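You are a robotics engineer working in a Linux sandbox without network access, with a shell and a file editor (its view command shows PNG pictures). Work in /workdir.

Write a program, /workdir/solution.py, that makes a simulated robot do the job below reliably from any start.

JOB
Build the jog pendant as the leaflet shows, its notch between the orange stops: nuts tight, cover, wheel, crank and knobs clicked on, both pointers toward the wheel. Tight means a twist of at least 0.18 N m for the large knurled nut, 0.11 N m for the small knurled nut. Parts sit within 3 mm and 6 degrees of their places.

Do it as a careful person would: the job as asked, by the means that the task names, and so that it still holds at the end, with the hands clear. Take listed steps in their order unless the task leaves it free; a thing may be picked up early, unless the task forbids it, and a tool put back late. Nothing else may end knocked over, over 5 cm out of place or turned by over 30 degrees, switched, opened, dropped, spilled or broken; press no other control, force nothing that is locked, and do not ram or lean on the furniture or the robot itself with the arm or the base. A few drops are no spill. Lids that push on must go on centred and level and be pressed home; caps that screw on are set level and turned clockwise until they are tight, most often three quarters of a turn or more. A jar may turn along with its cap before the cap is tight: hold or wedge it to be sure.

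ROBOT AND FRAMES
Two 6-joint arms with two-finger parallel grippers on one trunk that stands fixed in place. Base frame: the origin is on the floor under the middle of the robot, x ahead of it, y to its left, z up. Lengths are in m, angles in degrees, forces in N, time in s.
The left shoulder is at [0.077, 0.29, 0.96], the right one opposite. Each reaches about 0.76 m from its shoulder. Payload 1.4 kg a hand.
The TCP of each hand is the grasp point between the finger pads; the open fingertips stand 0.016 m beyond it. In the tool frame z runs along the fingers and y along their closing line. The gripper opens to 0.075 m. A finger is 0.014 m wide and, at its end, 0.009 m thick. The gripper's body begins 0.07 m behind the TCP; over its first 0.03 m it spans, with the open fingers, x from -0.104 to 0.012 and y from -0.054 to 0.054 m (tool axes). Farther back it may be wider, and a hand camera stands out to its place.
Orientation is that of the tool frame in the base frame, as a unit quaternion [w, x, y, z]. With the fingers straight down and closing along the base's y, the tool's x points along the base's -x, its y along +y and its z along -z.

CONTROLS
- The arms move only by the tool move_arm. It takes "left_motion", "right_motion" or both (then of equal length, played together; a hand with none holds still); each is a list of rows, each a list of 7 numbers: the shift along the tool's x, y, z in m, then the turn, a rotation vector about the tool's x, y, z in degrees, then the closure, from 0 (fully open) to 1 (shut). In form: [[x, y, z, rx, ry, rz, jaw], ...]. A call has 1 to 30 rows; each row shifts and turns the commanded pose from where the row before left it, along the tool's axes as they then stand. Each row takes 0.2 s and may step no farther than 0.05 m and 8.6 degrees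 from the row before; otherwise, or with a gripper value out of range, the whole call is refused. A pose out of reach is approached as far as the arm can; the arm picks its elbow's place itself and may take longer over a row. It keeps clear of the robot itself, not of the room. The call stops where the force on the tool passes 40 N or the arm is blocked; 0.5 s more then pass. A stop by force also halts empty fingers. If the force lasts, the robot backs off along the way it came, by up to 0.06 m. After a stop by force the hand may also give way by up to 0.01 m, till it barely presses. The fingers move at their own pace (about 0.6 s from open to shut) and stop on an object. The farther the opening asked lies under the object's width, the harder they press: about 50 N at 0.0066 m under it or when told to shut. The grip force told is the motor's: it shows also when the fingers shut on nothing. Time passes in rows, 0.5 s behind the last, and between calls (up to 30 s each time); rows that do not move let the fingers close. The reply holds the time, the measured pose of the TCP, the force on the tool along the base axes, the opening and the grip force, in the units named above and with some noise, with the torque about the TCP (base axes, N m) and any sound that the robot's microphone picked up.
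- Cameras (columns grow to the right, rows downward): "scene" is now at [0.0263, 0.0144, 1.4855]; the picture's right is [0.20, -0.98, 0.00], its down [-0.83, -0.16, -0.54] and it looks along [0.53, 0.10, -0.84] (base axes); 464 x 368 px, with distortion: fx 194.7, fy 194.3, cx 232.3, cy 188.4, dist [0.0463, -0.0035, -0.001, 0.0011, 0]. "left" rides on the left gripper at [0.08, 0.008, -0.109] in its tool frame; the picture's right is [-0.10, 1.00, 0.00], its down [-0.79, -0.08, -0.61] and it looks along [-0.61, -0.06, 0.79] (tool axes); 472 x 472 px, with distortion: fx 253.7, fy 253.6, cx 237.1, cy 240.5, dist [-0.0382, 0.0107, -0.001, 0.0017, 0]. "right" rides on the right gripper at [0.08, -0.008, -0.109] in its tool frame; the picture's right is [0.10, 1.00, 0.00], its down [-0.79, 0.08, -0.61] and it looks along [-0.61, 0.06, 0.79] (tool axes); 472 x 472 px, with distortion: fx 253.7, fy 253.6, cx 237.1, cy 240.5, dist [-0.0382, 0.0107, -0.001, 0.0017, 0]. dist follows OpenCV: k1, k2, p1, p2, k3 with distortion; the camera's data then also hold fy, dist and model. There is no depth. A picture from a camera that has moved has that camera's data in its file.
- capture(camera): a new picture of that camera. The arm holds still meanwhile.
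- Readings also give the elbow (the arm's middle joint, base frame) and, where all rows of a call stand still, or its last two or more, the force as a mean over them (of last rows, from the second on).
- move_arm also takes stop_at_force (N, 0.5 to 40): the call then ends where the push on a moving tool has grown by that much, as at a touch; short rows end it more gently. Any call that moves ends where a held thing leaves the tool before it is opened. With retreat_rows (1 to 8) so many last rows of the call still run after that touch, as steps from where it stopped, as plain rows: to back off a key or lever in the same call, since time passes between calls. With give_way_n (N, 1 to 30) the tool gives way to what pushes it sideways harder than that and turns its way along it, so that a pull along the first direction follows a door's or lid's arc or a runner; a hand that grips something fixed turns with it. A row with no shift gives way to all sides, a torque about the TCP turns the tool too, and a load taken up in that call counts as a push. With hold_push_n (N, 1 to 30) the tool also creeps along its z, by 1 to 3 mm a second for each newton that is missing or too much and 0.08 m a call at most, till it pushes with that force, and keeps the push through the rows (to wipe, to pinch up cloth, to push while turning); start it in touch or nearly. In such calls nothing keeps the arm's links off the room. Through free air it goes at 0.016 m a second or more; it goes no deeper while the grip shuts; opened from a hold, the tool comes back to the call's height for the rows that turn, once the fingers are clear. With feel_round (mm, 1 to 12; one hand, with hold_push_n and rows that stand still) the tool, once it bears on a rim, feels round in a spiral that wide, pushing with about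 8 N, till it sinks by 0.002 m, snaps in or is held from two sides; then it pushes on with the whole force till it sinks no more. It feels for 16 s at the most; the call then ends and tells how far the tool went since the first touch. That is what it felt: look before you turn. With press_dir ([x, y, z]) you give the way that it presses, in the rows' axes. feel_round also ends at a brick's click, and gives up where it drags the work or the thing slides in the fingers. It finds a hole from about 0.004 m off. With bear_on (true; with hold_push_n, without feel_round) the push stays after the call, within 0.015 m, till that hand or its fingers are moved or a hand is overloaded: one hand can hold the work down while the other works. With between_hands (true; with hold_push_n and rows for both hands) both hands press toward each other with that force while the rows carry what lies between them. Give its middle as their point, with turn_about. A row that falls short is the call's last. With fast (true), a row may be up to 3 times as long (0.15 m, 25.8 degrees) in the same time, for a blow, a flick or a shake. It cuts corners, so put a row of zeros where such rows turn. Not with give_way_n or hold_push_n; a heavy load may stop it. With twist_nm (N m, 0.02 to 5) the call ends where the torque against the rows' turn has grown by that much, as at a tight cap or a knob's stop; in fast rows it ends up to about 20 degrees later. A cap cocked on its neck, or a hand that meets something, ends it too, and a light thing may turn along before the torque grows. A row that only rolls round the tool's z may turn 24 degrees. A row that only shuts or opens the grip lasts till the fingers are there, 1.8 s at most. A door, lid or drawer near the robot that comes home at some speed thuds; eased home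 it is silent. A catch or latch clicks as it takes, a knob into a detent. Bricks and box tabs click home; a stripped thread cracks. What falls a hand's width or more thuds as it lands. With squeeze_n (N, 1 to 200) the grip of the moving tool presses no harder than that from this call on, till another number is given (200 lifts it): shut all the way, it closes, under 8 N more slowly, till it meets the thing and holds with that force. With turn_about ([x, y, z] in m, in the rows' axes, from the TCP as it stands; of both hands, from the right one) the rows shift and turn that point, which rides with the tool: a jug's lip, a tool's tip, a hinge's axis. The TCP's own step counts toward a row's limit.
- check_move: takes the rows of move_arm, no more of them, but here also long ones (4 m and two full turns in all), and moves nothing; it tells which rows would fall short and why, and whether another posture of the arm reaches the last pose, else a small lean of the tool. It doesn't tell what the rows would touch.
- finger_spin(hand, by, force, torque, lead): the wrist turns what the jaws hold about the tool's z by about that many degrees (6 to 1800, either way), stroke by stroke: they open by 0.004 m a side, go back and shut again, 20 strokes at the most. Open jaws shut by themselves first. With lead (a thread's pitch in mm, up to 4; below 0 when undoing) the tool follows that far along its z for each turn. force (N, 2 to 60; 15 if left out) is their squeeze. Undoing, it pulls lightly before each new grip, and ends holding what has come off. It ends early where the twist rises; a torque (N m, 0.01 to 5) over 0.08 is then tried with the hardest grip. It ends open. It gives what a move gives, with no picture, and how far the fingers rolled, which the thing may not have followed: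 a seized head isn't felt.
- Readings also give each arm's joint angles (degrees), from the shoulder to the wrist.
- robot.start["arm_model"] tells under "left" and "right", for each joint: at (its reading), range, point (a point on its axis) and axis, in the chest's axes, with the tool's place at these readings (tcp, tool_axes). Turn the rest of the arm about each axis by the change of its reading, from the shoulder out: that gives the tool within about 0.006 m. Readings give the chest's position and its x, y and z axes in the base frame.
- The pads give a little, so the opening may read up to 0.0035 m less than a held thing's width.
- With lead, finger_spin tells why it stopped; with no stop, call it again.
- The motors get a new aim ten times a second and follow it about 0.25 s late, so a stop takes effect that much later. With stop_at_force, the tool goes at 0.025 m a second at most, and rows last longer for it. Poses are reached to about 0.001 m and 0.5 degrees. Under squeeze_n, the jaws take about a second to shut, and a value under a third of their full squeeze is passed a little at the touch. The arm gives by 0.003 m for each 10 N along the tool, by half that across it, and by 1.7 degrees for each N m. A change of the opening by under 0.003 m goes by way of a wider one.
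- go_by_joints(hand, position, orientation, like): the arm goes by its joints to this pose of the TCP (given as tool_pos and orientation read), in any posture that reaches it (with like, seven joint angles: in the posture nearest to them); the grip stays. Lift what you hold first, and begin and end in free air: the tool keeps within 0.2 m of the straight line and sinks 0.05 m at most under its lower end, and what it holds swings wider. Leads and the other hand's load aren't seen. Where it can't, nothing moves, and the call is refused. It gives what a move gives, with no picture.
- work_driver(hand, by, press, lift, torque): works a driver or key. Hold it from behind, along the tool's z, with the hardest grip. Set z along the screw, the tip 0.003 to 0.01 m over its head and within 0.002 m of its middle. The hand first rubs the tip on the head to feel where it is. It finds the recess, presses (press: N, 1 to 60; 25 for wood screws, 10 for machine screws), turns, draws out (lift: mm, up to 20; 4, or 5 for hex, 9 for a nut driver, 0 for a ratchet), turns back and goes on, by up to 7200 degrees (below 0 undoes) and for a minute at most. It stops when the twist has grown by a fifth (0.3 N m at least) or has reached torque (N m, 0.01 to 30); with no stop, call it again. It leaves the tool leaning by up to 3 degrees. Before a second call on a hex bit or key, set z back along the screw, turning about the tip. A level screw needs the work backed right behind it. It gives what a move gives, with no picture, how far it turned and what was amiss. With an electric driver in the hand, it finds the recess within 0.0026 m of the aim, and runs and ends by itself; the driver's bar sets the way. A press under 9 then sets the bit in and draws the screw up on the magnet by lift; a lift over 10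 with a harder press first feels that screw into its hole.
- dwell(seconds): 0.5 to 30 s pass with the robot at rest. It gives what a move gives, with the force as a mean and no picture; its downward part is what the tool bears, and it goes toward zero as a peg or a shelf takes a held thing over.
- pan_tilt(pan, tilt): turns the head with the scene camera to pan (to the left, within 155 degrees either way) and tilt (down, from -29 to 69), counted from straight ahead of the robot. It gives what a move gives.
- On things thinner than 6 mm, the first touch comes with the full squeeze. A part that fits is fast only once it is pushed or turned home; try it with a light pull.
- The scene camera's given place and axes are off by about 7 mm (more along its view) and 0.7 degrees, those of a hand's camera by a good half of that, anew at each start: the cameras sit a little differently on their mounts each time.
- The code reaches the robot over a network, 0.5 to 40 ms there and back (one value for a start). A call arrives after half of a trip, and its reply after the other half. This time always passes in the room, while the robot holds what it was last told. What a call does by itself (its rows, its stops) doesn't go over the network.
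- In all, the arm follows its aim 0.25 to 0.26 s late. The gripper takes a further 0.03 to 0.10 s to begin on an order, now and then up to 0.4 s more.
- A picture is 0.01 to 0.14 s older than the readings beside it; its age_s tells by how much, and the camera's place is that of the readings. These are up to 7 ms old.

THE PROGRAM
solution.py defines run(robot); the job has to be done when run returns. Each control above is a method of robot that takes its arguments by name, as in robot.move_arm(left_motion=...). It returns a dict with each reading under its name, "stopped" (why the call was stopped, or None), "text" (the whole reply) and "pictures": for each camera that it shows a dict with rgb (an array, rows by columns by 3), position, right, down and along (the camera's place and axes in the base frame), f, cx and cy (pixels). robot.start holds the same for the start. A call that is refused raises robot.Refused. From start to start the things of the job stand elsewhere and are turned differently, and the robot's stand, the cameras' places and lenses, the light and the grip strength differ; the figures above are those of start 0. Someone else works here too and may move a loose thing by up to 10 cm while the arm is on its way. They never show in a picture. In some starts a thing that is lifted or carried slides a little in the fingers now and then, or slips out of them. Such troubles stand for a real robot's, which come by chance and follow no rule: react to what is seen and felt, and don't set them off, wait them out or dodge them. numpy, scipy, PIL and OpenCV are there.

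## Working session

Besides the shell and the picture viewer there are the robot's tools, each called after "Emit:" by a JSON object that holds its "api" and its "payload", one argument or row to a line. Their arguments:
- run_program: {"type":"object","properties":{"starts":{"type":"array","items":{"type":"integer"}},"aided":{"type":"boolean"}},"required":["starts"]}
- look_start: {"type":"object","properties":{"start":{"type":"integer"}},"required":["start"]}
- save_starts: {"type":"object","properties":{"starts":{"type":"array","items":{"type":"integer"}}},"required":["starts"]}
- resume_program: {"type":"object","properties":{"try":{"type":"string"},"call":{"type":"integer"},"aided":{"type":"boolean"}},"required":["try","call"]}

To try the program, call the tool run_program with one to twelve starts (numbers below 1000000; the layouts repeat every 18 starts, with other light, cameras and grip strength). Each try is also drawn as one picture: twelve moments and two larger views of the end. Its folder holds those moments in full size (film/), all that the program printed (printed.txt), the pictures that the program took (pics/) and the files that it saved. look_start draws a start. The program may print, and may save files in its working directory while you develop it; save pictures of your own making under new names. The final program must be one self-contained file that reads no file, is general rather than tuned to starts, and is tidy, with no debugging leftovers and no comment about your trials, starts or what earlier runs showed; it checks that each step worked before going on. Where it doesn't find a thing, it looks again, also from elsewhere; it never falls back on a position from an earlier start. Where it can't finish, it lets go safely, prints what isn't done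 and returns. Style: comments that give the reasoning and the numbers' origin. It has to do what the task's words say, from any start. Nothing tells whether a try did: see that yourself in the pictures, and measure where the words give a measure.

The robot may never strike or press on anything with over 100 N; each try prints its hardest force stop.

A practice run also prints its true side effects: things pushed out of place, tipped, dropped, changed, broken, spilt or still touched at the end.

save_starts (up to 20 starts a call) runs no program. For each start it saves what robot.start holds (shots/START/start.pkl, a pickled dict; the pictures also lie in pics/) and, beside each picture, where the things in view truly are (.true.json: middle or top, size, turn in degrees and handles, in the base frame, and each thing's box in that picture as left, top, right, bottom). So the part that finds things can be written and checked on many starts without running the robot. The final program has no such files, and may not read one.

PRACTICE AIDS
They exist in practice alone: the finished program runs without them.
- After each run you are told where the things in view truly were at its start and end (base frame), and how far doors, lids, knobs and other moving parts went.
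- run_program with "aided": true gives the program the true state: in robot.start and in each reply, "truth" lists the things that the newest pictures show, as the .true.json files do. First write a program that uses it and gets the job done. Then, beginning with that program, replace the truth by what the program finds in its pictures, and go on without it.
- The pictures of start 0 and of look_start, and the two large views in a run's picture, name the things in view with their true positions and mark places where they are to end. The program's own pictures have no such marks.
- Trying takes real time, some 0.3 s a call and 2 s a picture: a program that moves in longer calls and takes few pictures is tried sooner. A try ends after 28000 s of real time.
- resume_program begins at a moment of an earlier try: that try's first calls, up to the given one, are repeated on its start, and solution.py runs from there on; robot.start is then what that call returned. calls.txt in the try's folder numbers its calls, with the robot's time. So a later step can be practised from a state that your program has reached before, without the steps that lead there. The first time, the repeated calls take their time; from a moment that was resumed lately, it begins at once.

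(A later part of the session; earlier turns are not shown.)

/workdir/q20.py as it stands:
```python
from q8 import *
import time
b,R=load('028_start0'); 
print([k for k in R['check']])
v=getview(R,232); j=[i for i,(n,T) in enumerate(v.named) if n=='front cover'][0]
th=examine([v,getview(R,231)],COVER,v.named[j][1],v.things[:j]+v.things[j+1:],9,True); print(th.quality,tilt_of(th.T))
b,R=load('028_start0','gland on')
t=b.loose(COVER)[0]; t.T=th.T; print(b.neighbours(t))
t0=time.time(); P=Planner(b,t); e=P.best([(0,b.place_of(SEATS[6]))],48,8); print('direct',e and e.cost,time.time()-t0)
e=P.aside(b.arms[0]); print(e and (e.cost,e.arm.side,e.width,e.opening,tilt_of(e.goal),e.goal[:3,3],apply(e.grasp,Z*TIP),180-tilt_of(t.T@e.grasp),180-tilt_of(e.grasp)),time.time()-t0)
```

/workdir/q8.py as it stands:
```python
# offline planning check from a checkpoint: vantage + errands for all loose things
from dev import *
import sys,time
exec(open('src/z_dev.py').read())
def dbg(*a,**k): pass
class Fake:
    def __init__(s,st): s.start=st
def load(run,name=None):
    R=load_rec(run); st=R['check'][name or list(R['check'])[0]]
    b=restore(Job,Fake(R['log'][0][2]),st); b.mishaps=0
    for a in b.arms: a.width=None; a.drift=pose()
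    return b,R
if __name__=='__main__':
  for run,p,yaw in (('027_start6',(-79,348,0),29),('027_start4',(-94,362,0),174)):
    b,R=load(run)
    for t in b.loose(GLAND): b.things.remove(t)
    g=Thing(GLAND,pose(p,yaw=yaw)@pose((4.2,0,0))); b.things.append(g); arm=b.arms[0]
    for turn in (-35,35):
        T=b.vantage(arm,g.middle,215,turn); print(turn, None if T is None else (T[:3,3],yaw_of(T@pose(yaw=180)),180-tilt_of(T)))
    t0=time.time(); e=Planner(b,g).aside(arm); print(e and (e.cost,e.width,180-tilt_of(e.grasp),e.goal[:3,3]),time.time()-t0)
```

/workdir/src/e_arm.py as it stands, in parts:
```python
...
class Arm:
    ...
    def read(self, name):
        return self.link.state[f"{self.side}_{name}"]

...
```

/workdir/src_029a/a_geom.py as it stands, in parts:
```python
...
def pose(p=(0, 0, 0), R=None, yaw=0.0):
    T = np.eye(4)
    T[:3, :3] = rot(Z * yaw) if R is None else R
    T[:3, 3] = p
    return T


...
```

```bash
cd /workdir; python3 - <<'E'
s=open('q8.py').read()
s=s.replace("b.mishaps=0\n","b.mishaps=0; b.blind=0\n").replace("a.width=None; a.drift=pose()","a.width=None; a.drift=pose(); a.bend=25.")
open('q8.py','w').write(s)
E
timeout 500 python3 q20.py; cat src/h_job.py | sed -n 1,360p
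```

```text
['shell on', 'board on', 'near switch on', 'far switch on', 'encoder on', 'gland on']
0.5930741161265549 35.04352220186864
([], [])
direct None 0.08497738838195801
(np.float64(6.813217199597224), 'right', np.float64(57.8), np.float64(71.8), np.float64(0.0), array([-25., -95.,   0.]), array([-0.01,  1.13,  8.3 ]), np.float64(35.043522201868626), np.float64(0.0)) 6.277383327484131


# ---------------------------------------------------------------------------
# The job.
# ---------------------------------------------------------------------------

@dataclasses.dataclass
class Seat:
    """Where a part belongs: on which earlier part, at which place of that, and how it gets there.

    ledges: heights above the seat at which the part is caught if it is off by more than their play (in x, y).
    stiffness: the lean of the hand that counts as a slight drawback.
    clicks: whether it has to be pressed home.
    twist: for a nut, the torque (N m) that makes it tight.
    patience: the cost of going there directly above which the part is rather laid down on the way.
    """

    name: str
    kind: Kind
    parent: str
    at: tuple
    ledges: dict
    stiffness: float = 15
    clicks: bool = False
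    twist: float = None
    patience: float = 4

    @property
    def entry(self):
        return max(self.ledges)


# The ledges are the rims of the seats, the tops of the shafts and the shoulders of the bushings; their play is
# the clearance and what the chamfers add to it.
SEATS = [
    Seat("shell", SHELL, "cradle", (0, 0, 14.3), {8.6: 2}),
    Seat("board", BOARD, "shell", (BOARD_X + 0.3, 0, 7.3), {10.2: (5, 1.8), 6.5: 1.5}),
    Seat("near switch", SWITCH, "board", (SWITCH_XS[0] - BOARD_X, 0, BOARD_TOP), {4.7: 1.5}),
    Seat("far switch", SWITCH, "board", (SWITCH_XS[1] - BOARD_X, 0, BOARD_TOP), {4.7: 1.5}),
    Seat("encoder", ENCODER, "board", (ENCODER_X - BOARD_X, 0, BOARD_TOP), {4.4: 2.2}),
    Seat("gland", GLAND, "shell", (-84.8, 0, 4.8), {13: (1, 9), 10.3: (9, 0.75)}, 40),
    Seat("cover", COVER, "shell", (0, 0, 18.1), {36: 3.5, 17: 1.5}, 8, clicks=True),
    Seat("ring", RING, "encoder", (0, 0, 22.1), {23: 5.5, 13.5: 1.8}),
    Seat("near nut", SMALL_NUT, "near switch", (0, 0, 25.3), {14.8: 3.3, 5.3: 1.3}, twist=0.11),
    Seat("far nut", SMALL_NUT, "far switch", (0, 0, 25.3), {14.8: 3.3, 5.3: 1.3}, twist=0.11),
    Seat("large nut", LARGE_NUT, "encoder", (0, 0, 31.1), {14.8: 5.3, 4.8: 1.4}, twist=0.18),
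    Seat("wheel", WHEEL, "encoder", (0, 0, 37), {9: 1.5}, 10, clicks=True),
    Seat("near knob", KNOB, "near switch", (0, 0, 31.2), {8.8: 1.5}, 8, clicks=True),
    Seat("far knob", KNOB, "far switch", (0, 0, 31.2), {8.8: 1.5}, 8, clicks=True),
    Seat("crank", CRANK, "wheel", (0, -15, 5.7), {8: 1.2}, 25, clicks=True, patience=20),    # it is hard to stand it up
]
FLOORS = (0, 13, 24, 45)        # what a stray part may lie on: the mat, the cover or cradle, the board, the pendant


class Doubt:
    """How far a held part may be from where the pictures put it, as weights on a grid of errors.

    A picture tells the part's direction well and its distance badly. The height at which it comes to rest tells
    that, since it can only stand on the ledge to which its true offset leads.
    """

    def __init__(self, sight, along):
        side, across = unit(cross(sight, Z)), np.arange(-2.4, 2.5, 0.4)
        steps = grid(np.arange(-8, 8.1, 0.4), across, across)
        self.errors = steps @ np.array([sight, side, cross(sight, side)])
        self.prior = (1 + np.square(steps / (along, 0.55, 0.55)) / 4).prod(axis=1) ** -2.5      # with long tails
        self.prior /= self.prior.sum()
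        self.weights = self.prior

    def aim(self):
        """The sideways offset, as pictured, at which the part is likeliest to go in."""
        level = self.errors * (1, 1, 0)
        best = level[self.weights.argmax()]
        for _ in range(8):      # a landing scatters by 0.6 mm, and the seats have a little more play than that
            near = self.weights * np.exp(-0.5 * np.square((level - best) / 0.9).sum(axis=1))
            best = near @ level / near.sum()
        return -best

    def landed(self, offset, ledges):
        """Learn from the offset at which the part seems to stand; returns the chance that it is home, and its height."""
        true, passing, caught = offset + self.errors, 1.0, 0.0

        def stands_at(height):
            return np.exp(-0.5 * ((true[:, 2] - height) / 0.9) ** 2)

        for height, play in ledges.items():     # even within the play it may stick on a chamfer
            catching = 0.1 + 0.9 * ndtr(3 * (np.linalg.norm(true[:, :2] / play, axis=1) - 1))
            caught = caught + passing * catching * (0.03 + stands_at(height - 0.3))
            passing = passing * (1 - catching)
        home = (0.02 + passing) * stands_at(0.2) * self.weights
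        weights = home + caught * self.weights
        chance, self.weights = home.sum() / weights.sum(), 0.97 * weights / weights.sum() + 0.03 * self.prior
        return chance, self.weights @ true[:, 2]


class Job(Bench):
    def __init__(self, robot):
        super().__init__(robot)
        self.seated = {"cradle": self.cradle}
        self.turned = {}        # for each nut, how far the hand has turned it
        self.tight = set()
        self.last_seen = {}     # for each kind, where one was lost sight of
        self.mishaps = 0        # in the present step
        self.blind = 0          # pictures in a row that did not show the held part

    def place_of(self, seat):
        parent = self.seated[seat.parent]
        yaw = yaw_of(self.seated.get("shell", parent).T if parent.kind is not BOARD else parent.T)
        return pose(parent.T[:3, 3] + rot(Z * (yaw_of(parent.T) if parent.kind.turn == 360 else 0)) @ seat.at, yaw=yaw)

    # --- Finding a thing

    def refit(self, views, thing, prior, reach=3.0, mean=None):
        """Correct the thing's pose from the views, and return the fit."""
        fit = locate(views, thing.kind.shape, [thing.T], prior, reach, self.bodies(thing), mean=mean)
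        dbg("refit", thing.kind.name, fit.support, fit.T[:3, 3], fit=fit, view=views[0], quiet=True)
        if fit.plausible:
            thing.T = fit.T
        return fit

    def nearer_arm(self, point):
        return min(self.arms, key=lambda arm: np.linalg.norm(point - arm.shoulder))

    def inspect(self, thing, arm):
        """Look at the thing closely from two sides; tells whether it is still there."""
        views = self.look_at(arm, thing.middle, 205 + thing.kind.radius / 2, (-35, 35))
        if views:
            seen = examine(views[::-1], thing.kind, thing.T, self.bodies(thing), 9, thorough=True)
            dbg("inspect", thing.kind.name, seen.quality, gap(seen.T, thing.T), "tilt", tilt_of(seen.T), seen.middle, view=views[-1])
            if seen.quality > 0.29:
                thing.T, thing.quality = trued(views, seen, self.bodies(thing)), seen.quality
                return True
        self.things.remove(thing)
        return False

    def search(self, kind, near):
        """Look again for a thing: round where it last was, then over the whole mat from changing places."""
        if near is not None:
            views = []
            for dx, dy in ((0, 0), (70, 60), (70, -60), (-70, 60), (-70, -60)):
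                target = near * (1, 1, 0) + (dx, dy, 0)
                views += self.look_at(self.nearer_arm(target), target, 250, [dy / 3])
                if len(views) in (1, 3, 5):
                    self.take_stock(views, near[:2] - 170, near[:2] + 170, (0,) if len(views) < 5 else FLOORS)
                    if kind not in self.missing():
                        return
        for shift, turn in (((0, 0), 25), ((40, 45), -25), ((-30, -40), 0)):
            if self.loose(kind):
                return
            self.survey(shift, turn, (0,) if turn > 0 else FLOORS)

    def fetch(self, kind):
        """A loose thing of the kind, freshly seen."""
        for _ in range(4):
            if not self.loose(kind) or kind in self.last_seen:
                self.search(kind, self.last_seen.pop(kind, None))
            if not self.loose(kind):
                break
            thing = min(self.loose(kind), key=lambda thing: np.linalg.norm(thing.middle))
            if self.inspect(thing, self.nearer_arm(thing.middle + Y * -40)):
                return thing
            self.search(kind, thing.middle)
            for found in self.loose(kind):
                if np.linalg.norm(found.middle - thing.middle) < 8:
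                    return found
        raise Trouble(f"the {kind.name} was not found")

    # --- Taking and leaving

    def descend(self, arm, measure, height, last, about=None):
        """Come down from a height over a goal to the last height, steering by pictures.

        measure() takes a picture and tells the nudge that leads to the goal. Friction leaves the arm a little off
        its command at each stop, so each picture is heeded less than the one before; and while the hand is
        not in line at the last height, it bobs, which frees the joints.
        """
        for k in range(9):
            miss = measure() + np.r_[Z * height, 0, 0, 0]
            aside, askew = np.linalg.norm(miss[:2]), np.linalg.norm(miss[3:])
            dbg("  descend", height, miss)
            if aside > 25 or askew > 25:
                raise Trouble("a part is not where it was thought to be")
            if height <= last and k > 0 and (aside < 0.7 + 0.12 * k and askew < 1 + 0.2 * k or k == 8):
                return miss
            miss *= max(0.4, 1 / (1 + 0.7 * k))
            lower = max(last, height - 5) if height > last + 8 else last
            if height > last:
                arm.creep(miss + np.r_[Z * (lower - height), 0, 0, 0], about=about)
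            else:
                arm.creep(miss + np.r_[Z * 5, 0, 0, 0], -Z * 5, about=about)
            height = lower

    def ease_off(self, arm):
        """Take the load off the hand, which would else spring when it lets go."""
        arm.creep(gap(shifted(arm.tool(), -Z * 2), arm.aimed()))

    def touch_down(self, arm):
        """Lower the hand till it no longer follows and bears down with more than the joints' friction accounts for."""
        for _ in range(6):
            before = arm.tool()[2, 3]
            arm.creep(-Z * 4)
            if before - arm.tool()[2, 3] < 1.6 and arm.push() > 3:
                return

    def pick(self, thing, errand):
        arm, kind = errand.arm, thing.kind

        def measure(touching=False):
            # A picture tells a thing's distance to only 2 mm; the height of the mat, where known, tells it better.
            view, flat = self.look(arm), lies_flat(kind, thing.T)
            floor, doubt = (lowest_tip(arm.tool()), 0.7) if touching else (0, 1.2 if view.anchored else 3)
            mean = shifted(levelled(kind, thing.T), Z * floor) if flat else None
            prior = spread(4, 4, doubt, 0.6, 0.6, 4) if flat else spread(4, 4, 2, 2, 2, 3)
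            if not self.refit([view], thing, prior, 6, mean).plausible and \
                    self.refit([view], thing, spread(8, 8, 8, 2, 2, 4), 16).quality < 0.3:
                raise Trouble(f"the {kind.name} is no longer where it was")
            return gap(thing.T @ errand.grasp, arm.tool())

        arm.jaws(errand.opening, squeeze_n=200)
        tips = lowest_tip(thing.T @ errand.grasp, errand.opening)
        hover, clear = min(thing.corners[:, 2].max() - tips, 16) + 4, tips - thing.corners[:, 2].min()
        self.travel(arm, shifted(thing.T @ errand.grasp, Z * (hover + 8)))
        miss = self.descend(arm, measure, hover + 8, hover)
        thin = lies_flat(kind, thing.T) and (clear < 1 or kind.grips[0][0][2] < 1)
        if thin:
            arm.creep(-Z * (hover + 1 - miss[2]))
            self.touch_down(arm)
            miss = measure(True)
        else:
            # Friction holds the arm up to 5 mm behind its command, so the height is always come at from above.
            arm.creep(-Z * (hover - 3 - miss[2]))
            for k in range(5):
                miss = measure()
                if -1.8 - 0.2 * k < miss[2] < 1.4 + 0.2 * k or k == 4:
                    break
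                rise = 12 * (miss[2] > 0)
                arm.creep(miss * (0.4, 0.4, 0, 0, 0, 0) + np.r_[Z * rise, 0, 0, 0], Z * (miss[2] * (1.2 if rise else 0.8) - rise))
        dbg("down", miss, "tips", lowest_tip(arm.tool()), arm.push())
        if np.linalg.norm(miss[:2]) > 4.5 or abs(miss[2]) > (6 if thin else 4):
            raise Trouble(f"the fingers are not round the {kind.name}")

        before = arm.tool()
        arm.jaws(0)
        dbg("grip", arm.opening(), errand.width)
        # The pads give by up to 3.5 mm; a thing that is taken askew may turn till it lies flat against them.
        if not -max(4.5, errand.rough * errand.width / 2) < arm.opening() - errand.width < 1.4 + 4 * errand.rough:
            arm.jaws(errand.opening)
            raise Trouble(f"the fingers did not get the {kind.name} properly")
        hold = inv(arm.tool()) @ thing.T
        arm.held, arm.hold = thing, shifted(hold, -Y * apply(hold, apply(errand.grasp, Z * TIP))[1])
        arm.width = min(errand.width, arm.opening() + 3.5)
        # As the fingers shut, they may take the thing with them as the arm settles, or squeeze it out sideways.
        self.check_hold(arm, self.look(arm), (gap(arm.tool(), before)[:3], 1.5 * cross(before[:3, 1], Z)), fresh=True)
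        arm.creep(Z * (10 + 9 * thin))
        if self.check_hold(arm, self.look(arm), (), fresh=True) < 0.28 and not errand.rough:
            raise Trouble(f"the {kind.name} does not sit in the fingers as it should")

    def check_hold(self, arm, view, slides=(4 * Z,), fresh=False):
        """See how the thing sits in the fingers now, and tell how well the picture shows it there.

        It can only move in the pads' plane, in which the camera lies too. A picture tells a move across its sight
        well and one along it badly, so the move is taken to lie along the slide that is likeliest.
        """
        thing, tool = arm.held, view.cam @ inv(arm.mount)
        if not arm.grips():
            raise Trouble(f"the {thing.kind.name} has slipped out of the fingers")
        closing, large = tool[:3, 1], thing.kind.radius > 40
        across = unit(cross(closing, thing.middle - view.eye))
        way = unit(0.5 * across + sum((slide - closing * (slide @ closing)) * (slide @ across) for slide in slides))
        prior = spread(3, 0.35, 1.5 if large else 0.15, *((1.5, 2, 3) if fresh else (0.7, 4, 0.7)),
                       axes=np.column_stack([way, closing, cross(way, closing)]))
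        bodies = self.bodies(thing)
        starts = [nudged(thing.T, np.r_[way * far, closing * tip])
                  for far in np.arange(-10.5, 11, 1.5) for tip in ((-6, -3, 0, 3, 6) if large else (0,))]
        fit = locate([view], thing.kind.shape, starts, prior, 0.8, bodies, mean=thing.T, search=3)
        # The first sights are against the plain mat. Later ones are against clutter, and must be clearly better.
        stay = fit_edges([view], [(thing.kind.shape, pose())], thing.T, 1e4 * prior, bodies, 3).support
        moved = np.linalg.norm(gap(fit.T, thing.T)[:3])
        dbg("hold", fit.support, stay, gap(inv(tool) @ fit.T, arm.hold), "open", arm.opening(), view=view)
        if fit.support > max(0.36, stay + 0.01 * moved + (-0.02 if fresh or large else 0.05)):
            thing.T, stay = fit.T, fit.support
        thing.T = trued([view], thing, bodies)
        arm.hold = inv(tool) @ thing.T
        return stay

    def release(self, arm, gap=2.5):
        thing = arm.held
        self.ease_off(arm)
        thing.T = arm.tool() @ arm.hold
        arm.jaws(arm.opening() + 2 * gap + 2)
        arm.held = None
        return thing

    def put_down(self, errand):
        arm = errand.arm
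        self.travel(arm, shifted(errand.goal, Z * 12) @ inv(arm.hold))
        self.check_hold(arm, self.look(arm))
        arm.creep(-Z * 14)
        self.touch_down(arm)
        thing = self.release(arm, 4)
        thing.T = levelled(thing.kind, thing.T)
        arm.creep(Z * 15)

    # --- Fitting

    def follow_assembly(self, view):
        """The parts have play in the cradle; see where they are now."""
        parts = [thing for thing in self.things if thing.fixed and thing is not self.cradle]
        if parts and view.anchored:
            fit = fit_edges([view], [thing.body for thing in parts], pose(), spread(0.2, 0.2, 0.01, 0.01, 0.01, 0.1),
                            self.bodies(*parts), 3)
            for thing in parts:
                thing.T = fit.T @ thing.T

    def offset(self, arm, seat, turn):
        """Take a picture, and tell the nudge that would bring the held part to its seat."""
        view = self.look(arm)
        self.blind = self.blind + 1 if self.check_hold(arm, view) < 0.25 else 0
        if self.blind > 3:
            self.blind = 0
            raise Trouble(f"the {seat.name} no longer shows where the fingers held it")
        self.follow_assembly(view)
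        dbg("offset", view.anchored, self.place_of(seat)[:3, 3], quiet=True)
        return gap(self.place_of(seat) @ pose(yaw=turn), arm.held.T)

    def press(self, arm, most, lean=(0, 0), done=lambda: False):
        """Bear down harder step by step, leaning sideways, till it is done or pushes with the most; then ease off."""
        step, count = np.r_[lean, -4], 0
        while count < most / 1.5 and arm.push() < most and not done():
            arm.creep(step * (count < 3, count < 3, 1))
            count += 1
        dbg("pressed", count, arm.push())
        arm.creep(-step * (min(count, 3), min(count, 3), count), pace=5)

    def insert(self, seat, errand):
        """Take the held part to its seat and put it in, lifting it and aiming anew as long as it is caught on a ledge.

        The heights are those commanded. The arm is soft: it bears down with 0.5 N for each mm that it is held up.
        """
        arm, turn = errand.arm, yaw_of(inv(self.place_of(seat)) @ errand.goal)
        ledge, height, clicks, hops, presses, aim = seat.entry, seat.entry + 12, self.link.clicks, 0, 0, np.zeros(6)

        def measure():
            if self.link.clicks < clicks:
                raise Trouble("a part has sprung off")
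            return self.offset(arm, seat, turn)

        def clicked():
            return self.link.clicks > clicks

        self.travel(arm, shifted(errand.goal, Z * height) @ inv(arm.hold))
        sight = unit(arm.held.middle - apply(arm.tool(), arm.mount[:3, 3]))
        doubt = Doubt(sight, 0.6 if seat.kind.radius > 40 else 1.4)
        for _ in range(20):
            last_aim, aim = aim, np.r_[doubt.aim(), 0, 0, 0]
            if hops % 4 == 0:
                height = ledge + 3 - self.descend(arm, lambda: measure() + aim, height, ledge + 3, arm.hold)[2]
            else:       # half of where it has landed is chance
                mend = 0.5 * (miss + last_aim) + aim - last_aim
                arm.creep(mend * (1, 1, 0, 1, 1, 1) + (0, 0, 2, 0, 0, 0), -Z * 7, about=arm.hold)
```

```bash
cd /workdir; cat src/h_job.py | sed -n 361,721p
```

```text
                height = ledge + 3
            arm.creep(Z * (ledge - 4 - height), pace=1)
            # It is lowered till it is held up; but over a ledge that is much lower, it is aimed anew first.
            height, floor = ledge - 4, max([-7] + [lower + 3 for lower in seat.ledges if lower < ledge - 15])
            while True:
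                step = 8.5 if height - floor > 11.5 else height - floor
                arm.creep(-Z * step)
                height, miss = height - step, measure()
                held_up = -miss[2] > height + 6.5
                if held_up or height < floor + 0.1:
                    break
            if floor > 0 and not held_up:
                ledge, hops = floor - 3, 0
                continue
            hops += 1
            chance, stand = doubt.landed(-miss[:3], seat.ledges)
            dbg("landed", seat.name, hops, miss, arm.push(), "aim", aim[:2], "home", chance, "stand", stand)
            inside = stand < min(seat.ledges) - 2
            if seat.clicks and inside and not clicked():
                self.press(arm, 16, done=clicked)
                presses += 1
            elif not seat.clicks and seat.parent in ("cradle", "shell", "board") and \
                    (inside or hops % 3 == 0) and (chance < 0.9 or seat.entry < 6):
                # On a chamfer, a harder push that leans toward the seat slides it in. On a low rim, a part that is
                # nearer to the camera than it seems looks as if it were home, so the push leans that way as well.
                # The loose switches and encoder would tip under such a push on what goes over them.
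                self.press(arm, 10, 2 * unit(miss[:2] + doubt.aim()[:2] + 0.6 * unit(sight[:2])))
                before, miss = miss, measure()
                if miss[2] > before[2] + 1.2:
                    chance, stand = doubt.landed(-miss[:3], seat.ledges)
                dbg("shoved", seat.name, miss, arm.push(), "home", chance)
            if clicked() if seat.clicks else chance > 0.75:
                return turn
            if presses > 3:
                break
            ledge = min([top for top in seat.ledges if top > stand - 2.5], default=seat.entry)
            ledge = max(top for top in seat.ledges if top < ledge + 5)
            arm.creep(Z * (ledge + 8 - height))
            height = ledge + 8
        raise Trouble(f"the {seat.name} does not go into its place")

    def two_views(self, arm, target):
        """A picture from where the hand is, and one from well round to the side."""
        first = self.look(arm)
        turn = wrap(yaw_of(arm.tool() @ pose(yaw=180)) - arm.bearing(target))
        return [first] + self.look_at(arm, target, 185, [turn - 70 if turn > 0 else turn + 70], above=12)

    def measure_seated(self, views, thing, place):
        """The thing's pose as the views show it near its place, as a miss, and how well they show it."""
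        if not views:
            raise Trouble(f"the {thing.kind.name} cannot be looked at")
        self.follow_assembly(views[-1])
        thing.T = place
        quality = self.refit(views[::-1], thing, spread(2, 2, 3, 4, 4, 4), 4).quality
        thing.T = trued(views, thing, self.bodies(thing))
        dbg("seated", thing.kind.name, quality, gap(thing.T, place), thing.T[:3, 3], [v.anchored for v in views], view=views[-1])
        return gap(thing.T, place), quality

    def confirm(self, seat, arm, turn):
        """Let go, and see from two sides whether the part sits in its place; in doubt, from two more."""
        thing = self.release(arm)
        arm.creep(Z * 15)
        place = self.place_of(seat) @ pose(yaw=turn)
        for least in (0.44, 0.38):      # a part that is seated scores 0.48 or more, one that is tipped about 0.3
            views = self.two_views(arm, place[:3, 3] + thing.kind.middle) if least > 0.4 else \
                self.look_at(arm, thing.middle, 200, (-20, 25))
            miss, quality = self.measure_seated(views, thing, self.place_of(seat) @ pose(yaw=turn))
            level = np.linalg.norm(miss[3:5]) < (12 if seat.twist else 7) and abs(miss[5]) < 5
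            if seat.clicks or quality > least and level and np.linalg.norm(miss[:2]) < 2 and miss[2] < 2.8:
                thing.T = pose(self.place_of(seat)[:3, 3] + 0.7 * miss[:3] * (1, 1, 0), yaw=yaw_of(thing.T))
                thing.fixed, self.seated[seat.name] = True, thing
                return
        raise Trouble(f"the {seat.name} does not sit in its place")

    def neighbours(self, thing):
        """The loose parts that lie on the thing, and those that lie within a finger's room of it."""
        riders, beside = [], []
        for other in self.things:
            if other is not thing and other.kind.grips and not other.fixed:
                skin = apply(other.T, other.kind.skin)
                gaps = [thing.kind.shape.distance(apply(inv(thing.T), skin - Z * drop)).min() for drop in (0, 3, 6, 10)]
                if min(gaps) < 0 and other.middle[2] > max(thing.middle[2], other.kind.middle[2]) + 1.5:
                    riders.append(other)
                elif gaps[0] < 25:
                    beside.append(other)
        return riders, beside

    def shift(self, thing, errand):
        dbg("relay", thing.kind.name, errand.arm.side, errand.cost, errand.goal[:3, 3], yaw_of(errand.goal))
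        self.pick(thing, errand)
        self.put_down(errand)

    def clear_away(self, things):
        """Take one of the things to a free place; tells whether that changed anything."""
        for thing in things:
            if not self.inspect(thing, self.nearer_arm(thing.middle)):
                return True
            planner = Planner(self, thing)
            errand = planner.aside(self.arms[0]) or planner.aside(self.arms[1])
            if errand:
                self.shift(thing, errand)
                return True
        return False

    def mount(self, seat):
        """Fit one part. Where no grasp suits both ends of its way, it is first laid down somewhere handier."""
        for relays in range(6):
            thing = self.fetch(seat.kind)
            riders, beside = self.neighbours(thing)
            if self.clear_away(riders):
                continue
            if riders and self.mishaps < 3:     # in the end it is lifted all the same, and what lies on it slides off
                raise Trouble(f"the {riders[0].kind.name} lies on the {seat.kind.name}")
            planner, place = Planner(self, thing), self.place_of(seat)
            goals = [(0, place @ pose(yaw=yaw)) for yaw in range(0, 360, seat.kind.turn or 15)]
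            errand = planner.best(goals, seat.entry + 12, seat.stiffness)
            dbg("direct", errand and errand.cost)
            if errand is None or errand.cost > seat.patience + 6 * relays:
                detour = planner.aside(self.nearer_arm(place[:3, 3]))
                if detour and (errand is None or detour.cost + 2 < errand.cost):
                    self.shift(thing, detour)
                    continue
            if errand:
                dbg("errand", seat.name, errand.arm.side, errand.cost, "yaw", yaw_of(thing.T @ errand.grasp @ pose(yaw=180)), "lean", 180 - tilt_of(errand.grasp), "open", errand.opening)
                self.pick(thing, errand)
                self.confirm(seat, errand.arm, self.insert(seat, errand))
                return
            if not self.clear_away(beside):
                break
        raise Trouble(f"no arm can take the {seat.kind.name} to its place")

    # --- The nuts

    THREAD = 3.0        # a nut slides down to this far above its end, and the pitch is 1 mm
    STROKE = 40.0       # each way; farther round, a finger would meet the neighbouring nut

    @staticmethod
    def nut_grip(foot, yaw):
        """The grip on a nut that comes down on the point foot; the lower corner of the fingertips stays just above that.

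        Leaning by 15 degrees puts the wrist over the nut, so that the arm's large joints hardly move in a stroke,
        and lifts the backs of the fingers over the neighbouring shaft.
        """
        return hand_pose(foot + Z * 5.5, yaw, 15) @ pose(Z * (3 - TIP))

    def wrench(self, foot):
        """The arm, and the middle yaw of its strokes, that best turn a nut there."""
        options = []
        for arm, middle in itertools.product(self.arms, (0, -8, 8)):
            joints = [arm.solve(self.nut_grip(foot, middle + self.STROKE * k / 2)) for k in range(-2, 3)]
            if all(q is not None for q in joints):
                options.append((abs(middle) / 8 + max(0, 55 - min(q[2] for q in joints)) / 5, arm.side, arm, middle))
        if not options:
            raise Trouble("no arm can turn the nut")
        return min(options, key=lambda option: option[:2])[2:]

    def stroke(self, arm, nut, foot, yaws, squeeze, twist):
        """Grip the nut, turn it through the yaws and let go; returns the last yaw, and whether the twist ended it."""
        width = 2 * nut.kind.radius
        arm.jaws(0, squeeze_n=squeeze)
        if abs(arm.opening() - width) > 3:
            raise Trouble(f"the fingers did not get the {nut.kind.name}")
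        stopped = arm.trace([self.nut_grip(foot, yaw) for yaw in yaws[1:]], twist_nm=twist)
        yaw = yaw_of(arm.aimed() @ pose(yaw=180))
        dbg("stroke", squeeze, yaws[0] - yaw, "twist", arm.twist(), vec(*arm.read("contact_force")), arm.opening(), stopped and stopped[:60], tr(self, "nut"))
        arm.jaws(width + 8, squeeze_n=200)
        if self.sprung():
            raise Trouble("a part has sprung off")
        return yaw, "torque" in str(stopped)

    def tighten(self, seat):
        """Run the nut down its thread by strokes of the wrist, and pull it tight."""
        nut, foot = self.seated[seat.name], self.place_of(seat)[:3, 3] - Z * self.THREAD
        (arm, middle), trim, stops = self.wrench(foot), np.zeros(3), 0
        yaw = middle + self.STROKE

        def measure():
            self.look(arm)
            return gap(self.nut_grip(foot, yaw), arm.tool())

        arm.jaws(2 * nut.kind.radius + 8, squeeze_n=200)
        self.travel(arm, shifted(self.nut_grip(foot, yaw), Z * 25))
        self.descend(arm, measure, 25, 15)
        arm.creep(-Z * 15)
        for _ in range(32):
            turned = self.turned.get(seat.name, 0)
            nut.T = shifted(self.place_of(seat), -Z * min(self.THREAD, turned / 400))
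            # The last part is turned slowly, since the arm runs on for 0.3 s after a stop, and too much twist
            # would wrench the cover off. The pads then need 1 N of squeeze for each 0.011 N m, and some to spare.
            last = turned > 1000 or stops
            yaws = middle + (np.linspace(30, -30, 31) if last else np.linspace(self.STROKE, -self.STROKE, 11))
            if abs(yaw - yaws[0]) > 1:
                arm.trace([self.nut_grip(foot + trim, yaw + share * (yaws[0] - yaw))
                           for share in (0.1, 0.3, 0.55, 0.78, 0.93, 1)], fast=True)
            yaw = yaws[0]
            for _ in range(3):
                miss = measure()[:3]
                dbg("  nut miss", miss, trim, arm.push())
                trim = np.clip(trim + 0.3 * miss, -4, 4)
                if np.linalg.norm(miss) < (3 if last else 4.5):
                    break
                arm.follow([self.nut_grip(foot + trim + share * miss, yaw) for share in (0.7, 0)], 2.5)
            # The nut gets what is asked or a little less, so nearly half as much again is asked.
            yaw, stopped = self.stroke(arm, nut, foot + trim, yaws, 90 * seat.twist + 17 if last else 15, 1.3 * seat.twist + 0.027)
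            self.turned[seat.name] = turned + yaws[0] - yaw
            # It is tight when a fresh grip meets the twist at once. Before its three turns that is doubted longer.
            stops = stops + 1 if stopped and yaws[0] - yaw < 25 else int(stopped)
            if stops >= (2 if turned > 1050 else 4):
                break
        else:
            raise Trouble(f"the {seat.name} does not get tight")
        arm.creep(Z * 22)
        down = shifted(self.place_of(seat), -Z * self.THREAD)
        miss, quality = self.measure_seated(self.two_views(arm, foot), nut, down)
        nut.T = down
        if quality > 0.25 and miss[2] > 2:
            raise Trouble(f"the {seat.name} is not down")
        self.tight.add(seat.name)

    # --- Checking and mending

    def amiss(self, seats):
        """Look the pendant over from three sides; returns those of the seats whose parts do not show in their places."""
        views, faulty = self.look_at(self.nearer_arm(Z), Z * 50, 215, (-45, 0, 45)), []
        for seat in seats:
            thing, place = self.seated[seat.name], shifted(self.place_of(seat), -Z * self.THREAD * (seat.name in self.tight))
            if seat.kind.turn < 360:
                place = pose(place[:3, 3], yaw=yaw_of(thing.T))
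            miss, quality = self.measure_seated(views, thing, place)
            if quality < 0.36 or np.linalg.norm(miss[:2]) > 3 or abs(miss[2]) > 4 or abs(miss[5]) > 6:
                faulty.append(seat)
            else:
                thing.T = pose(place[:3, 3] + 0.7 * miss[:3] * (1, 1, 0), yaw=yaw_of(thing.T))
        return faulty

    def unseat(self, seats):
        for seat in seats:
            self.seated.pop(seat.name).fixed = False

    def visit(self, thing, grasps, width, opening):
        """Bring a hand to the easiest of these poses in the frame of a part of the pendant; returns the arm."""
        planner = Planner(self, thing)
        efforts = [(planner.effort(arm, thing.T @ grasp, width, (2,), 40), arm, thing.T @ grasp)
                   for grasp in grasps for arm in self.arms]
        efforts = [(effort[0], arm, tool) for effort, arm, tool in efforts if effort]
        if not efforts:
            raise Trouble(f"no arm can get at the {thing.kind.name}")
        arm, tool = min(efforts, key=lambda effort: effort[0])[1:]
        arm.jaws(opening, squeeze_n=200)
        self.travel(arm, shifted(tool, Z * 30))
        self.descend(arm, lambda: self.look(arm) and gap(tool, arm.tool()), 30, 22)
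        arm.creep(-Z * 22)
        return arm

    def sprung(self):
        """Whether fewer parts are clicked on than have been."""
        return self.link.clicks < sum(seat.clicks for seat in SEATS if seat.name in self.seated)

    def mend(self):
        """A part has sprung off. Fit it anew if it has left its place; else press all clicked parts on again."""
        tops = [seat for seat in SEATS if seat.clicks and seat.name in self.seated and seat.kind is not COVER]
        self.unseat(self.amiss(tops) if tops else [])
        cover = self.seated["cover"]
        for x in (-30, 30) if not tops else ():      # gripping cover and shell at once squares them
            arm = self.visit(cover, [hand_pose((x, 0, -6), 0, lean) @ pose(-Z * TIP) for lean in (0, 15, 30)], 58, 70)
            arm.jaws(0, squeeze_n=20)
            arm.jaws(70, squeeze_n=200)
        targets = [(self.seated[seat.name], [0], [0]) for seat in tops if seat.name in self.seated]
        for thing, xs, ys in targets + [(cover, xs, (-22, 0, 22)) for xs in ((10, -27), (-27, -64))]:
            if self.sprung():
                arm = self.visit(thing, [hand_pose(spot, yaw, lean) @ pose(-Z * TIP) for lean in (0, 15)
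                                         for spot in grid(xs, ys, [thing.kind.height + 1]) for yaw in range(-90, 91, 45)], 0, 0)
                arm.creep(-Z * 25)
                arm.creep(Z * 35)
        if self.sprung():
            raise Trouble("a part has sprung off and does not click on again")

    # --- The whole

    def let_go(self):
        """After a mishap: set down what a hand still holds, and note what it has lost."""
        for arm in self.arms:
            thing = arm.held
            if thing and arm.grips():
                with contextlib.suppress(Trouble):      # where it can't go straight up, it travels from where it is
                    self.ease_off(arm)
                    arm.creep(Z * 25)
                planner = Planner(self, thing)
                errand = planner.onward(arm, planner.free_places(self.arms[0])) or planner.onward(arm, planner.free_places(arm))
                if errand:
                    self.put_down(errand)
                    continue
            if thing:
                thing.T, arm.held = arm.tool() @ arm.hold, None
                self.things.remove(thing)
                self.last_seen[thing.kind] = thing.middle
            arm.jaws(max(arm.span, min(arm.opening() + 8, FULL_OPENING)), squeeze_n=200)

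    def attempt(self, step, *arguments):
        """Do the step, starting it afresh after each mishap."""
        for self.mishaps in range(10):
            try:
                if self.mishaps:
                    self.let_go()
                return step(*arguments)
            except Trouble as trouble:
                dbg("TROUBLE", trouble)
                last_trouble = trouble
                if self.last_goal:
                    self.shunned.append((*self.last_goal, 8 if isinstance(trouble, Bump) else 2))
        raise last_trouble

    def undone(self):
        return [seat for seat in SEATS if seat.name not in (self.tight if seat.twist else self.seated)]

    def advance(self):
        """Do what is due next."""
        if self.sprung():
            return self.mend()
        if self.mishaps and [seat.kind for seat in self.undone()[:1]] == [COVER]:       # what is under it may be in its way
            self.unseat(self.amiss(SEATS[2:6]))
        for seat in self.undone()[:1]:
            (self.tighten if seat.name in self.seated else self.mount)(seat)
            checkpoint(self, seat.name + (" tight" if seat.name in self.tight else " on"))
            dbg("DONE", seat.name, self.link.clicks, tr(self, "nut", "cover", "knob", "wheel", "crank"))

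    def build(self):
        """Go through the leaflet's steps; returns the seats whose parts look wrong in the end."""
        if self.room is None:
            self.attempt(self.find_cradle)
            self.attempt(self.survey)
        for _ in range(3 * len(SEATS)):
            if self.undone() or self.sprung():
                self.attempt(self.advance)
        showing = [seat for seat in SEATS if seat.name in self.seated and (seat.clicks or seat.kind is GLAND)]
        return self.attempt(self.amiss, showing)

    def leave(self):
        """Set down what is held and take the hands away, as far as that can be done."""
        with contextlib.suppress(Trouble):
            self.attempt(self.let_go)
        for arm in self.arms:
            with contextlib.suppress(Trouble):
                self.attempt(self.park, arm)


def run(robot):
    job, faulty = Job(robot), []
    BENCH[:] = [job]  # dbg
    try:
        faulty = job.build()
    except Trouble as trouble:
        print(f"Stopped, because {trouble}.")
    finally:
        job.leave()
    if job.undone():
        print("Not done: " + ", ".join(seat.name for seat in job.undone()) + ".")
    if faulty:
        print("Fitted, but not seen in the right place: " + ", ".join(seat.name for seat in faulty) + ".")
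    if not job.undone() and not faulty:
        print("The pendant is built.")
```

```bash
cd /workdir; cat q9.py t_job.py; (timeout 280 python3 q9.py 0 > q9a.txt 2>&1 &) ; timeout 280 python3 q9.py 1 > q9b.txt 2>&1; sleep 5; cut -c1-220 q9a.txt q9b.txt | tail -60
```

```text
from q8 import *
from layouts import layout
b,R=load('027_start0'); room,edges,mat=b.room,b.edges,b.mat
for s in range(int(sys.argv[1]),18,2):
    L=layout(s); st=pickle.load(open(f'shots/{s}/start.pkl','rb')); c=[t for t in L if 'cradle' in t['name']]
    C=pose(np.r_[pickle.load(open('cradles.pkl','rb'))[s],740]); j=Job(Fake(R['log'][0][2])); j.room,j.edges,j.mat=room,edges,mat
    for a in j.arms: a.base=inv(C)
    j.things+=[Thing(NAMES[t['name']],truth_T(t,C)) for t in L if 'cradle' not in t['name']]
    for t in j.things[1:]:
        if t.T[2,3]<2.5: t.T[2,3]=0
    out=[]
    for t in j.things[1:]:
        p=t.middle
        if t.kind.grips and (abs(p[1])>270 or p[0]>150 or p[0]<-90 and abs(p[1])>200):
            e=Planner(j,t).aside(j.arms[0]); arm=j.nearer_arm(p-40*Y); v=[j.vantage(arm,p,205+t.kind.radius/2,k) is not None for k in (-35,35)]
            if not e or e.cost>6 or not all(v): out.append(f"{t.kind.name} {p[:2].round()} yaw {yaw_of(t.T):.0f} cost {e and round(e.cost,1)} v{sum(v)}")
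    print(s,len(j.things),'missing',[k.name for k in j.missing()],'|',' ; '.join(out),flush=True)
_run=run
def run(robot): dev_run(robot,_run)
0 15 missing ['crank', 'board rest', 'ring peg', 'crank block'] | rotary switch [213. -28.] yaw 67 cost 8.2 v2 ; knob [211. -74.] yaw 0 cost None v0
2 17 missing ['ring peg', 'crank block'] | back shell [ 64. 354.] yaw 5 cost 6.3 v2
4 16 missing ['knob', 'ring peg', 'crank block'] | cable gland [-98. 362.] yaw 174 cost 16.6 v2 ; small nut [  -6. -308.] yaw 4 cost 11.2 v2
6 17 missing ['board rest', 'crank block'] | circuit board [ 39. 372.] yaw 179 cost 6.5 v2 ; cable gland [-75. 350.] yaw 29 cost 9.4 v2
8 16 missing ['cable gland', 'ring peg', 'crank block'] | small nut [  40. -295.] yaw -68 cost None v2
10 16 missing ['board rest', 'ring peg', 'crank block'] | rotary switch [ 92. 368.] yaw 35 cost 11.5 v2 ; small nut [  60. -344.] yaw 140 cost 9.3 v2
12 17 missing ['ring peg', 'crank block'] | hand wheel [ 151. -217.] yaw -12 cost 18.6 v2
14 16 missing ['board rest', 'ring peg', 'crank block'] | rotary switch [-22. 367.] yaw 13 cost 8.5 v2 ; cable gland [228. 303.] yaw -68 cost 11.1 v2 ; hand wheel [ 157. -220.] yaw -40 cost 13.8 v2
1 16 missing ['board rest', 'ring peg', 'crank block'] | scale ring [ -73. -328.] yaw -72 cost 8.9 v2
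3 15 missing ['crank', 'board rest', 'ring peg', 'crank block'] | 
5 15 missing ['rotary switch', 'board rest', 'ring peg', 'crank block'] | 
7 17 missing ['board rest', 'ring peg'] | 
9 15 missing ['rotary switch', 'board rest', 'ring peg', 'crank block'] | 
11 15 missing ['encoder', 'board rest', 'ring peg', 'crank block'] | cable gland [ 74. 375.] yaw -133 cost 29.2 v2
13 17 missing ['board rest', 'crank block'] | scale ring [ 137. -282.] yaw -179 cost None v2
15 17 missing ['board rest', 'crank block'] | 
17 17 missing ['board rest', 'crank block'] | cable gland [-110.  290.] yaw -126 cost 9.0 v2
```

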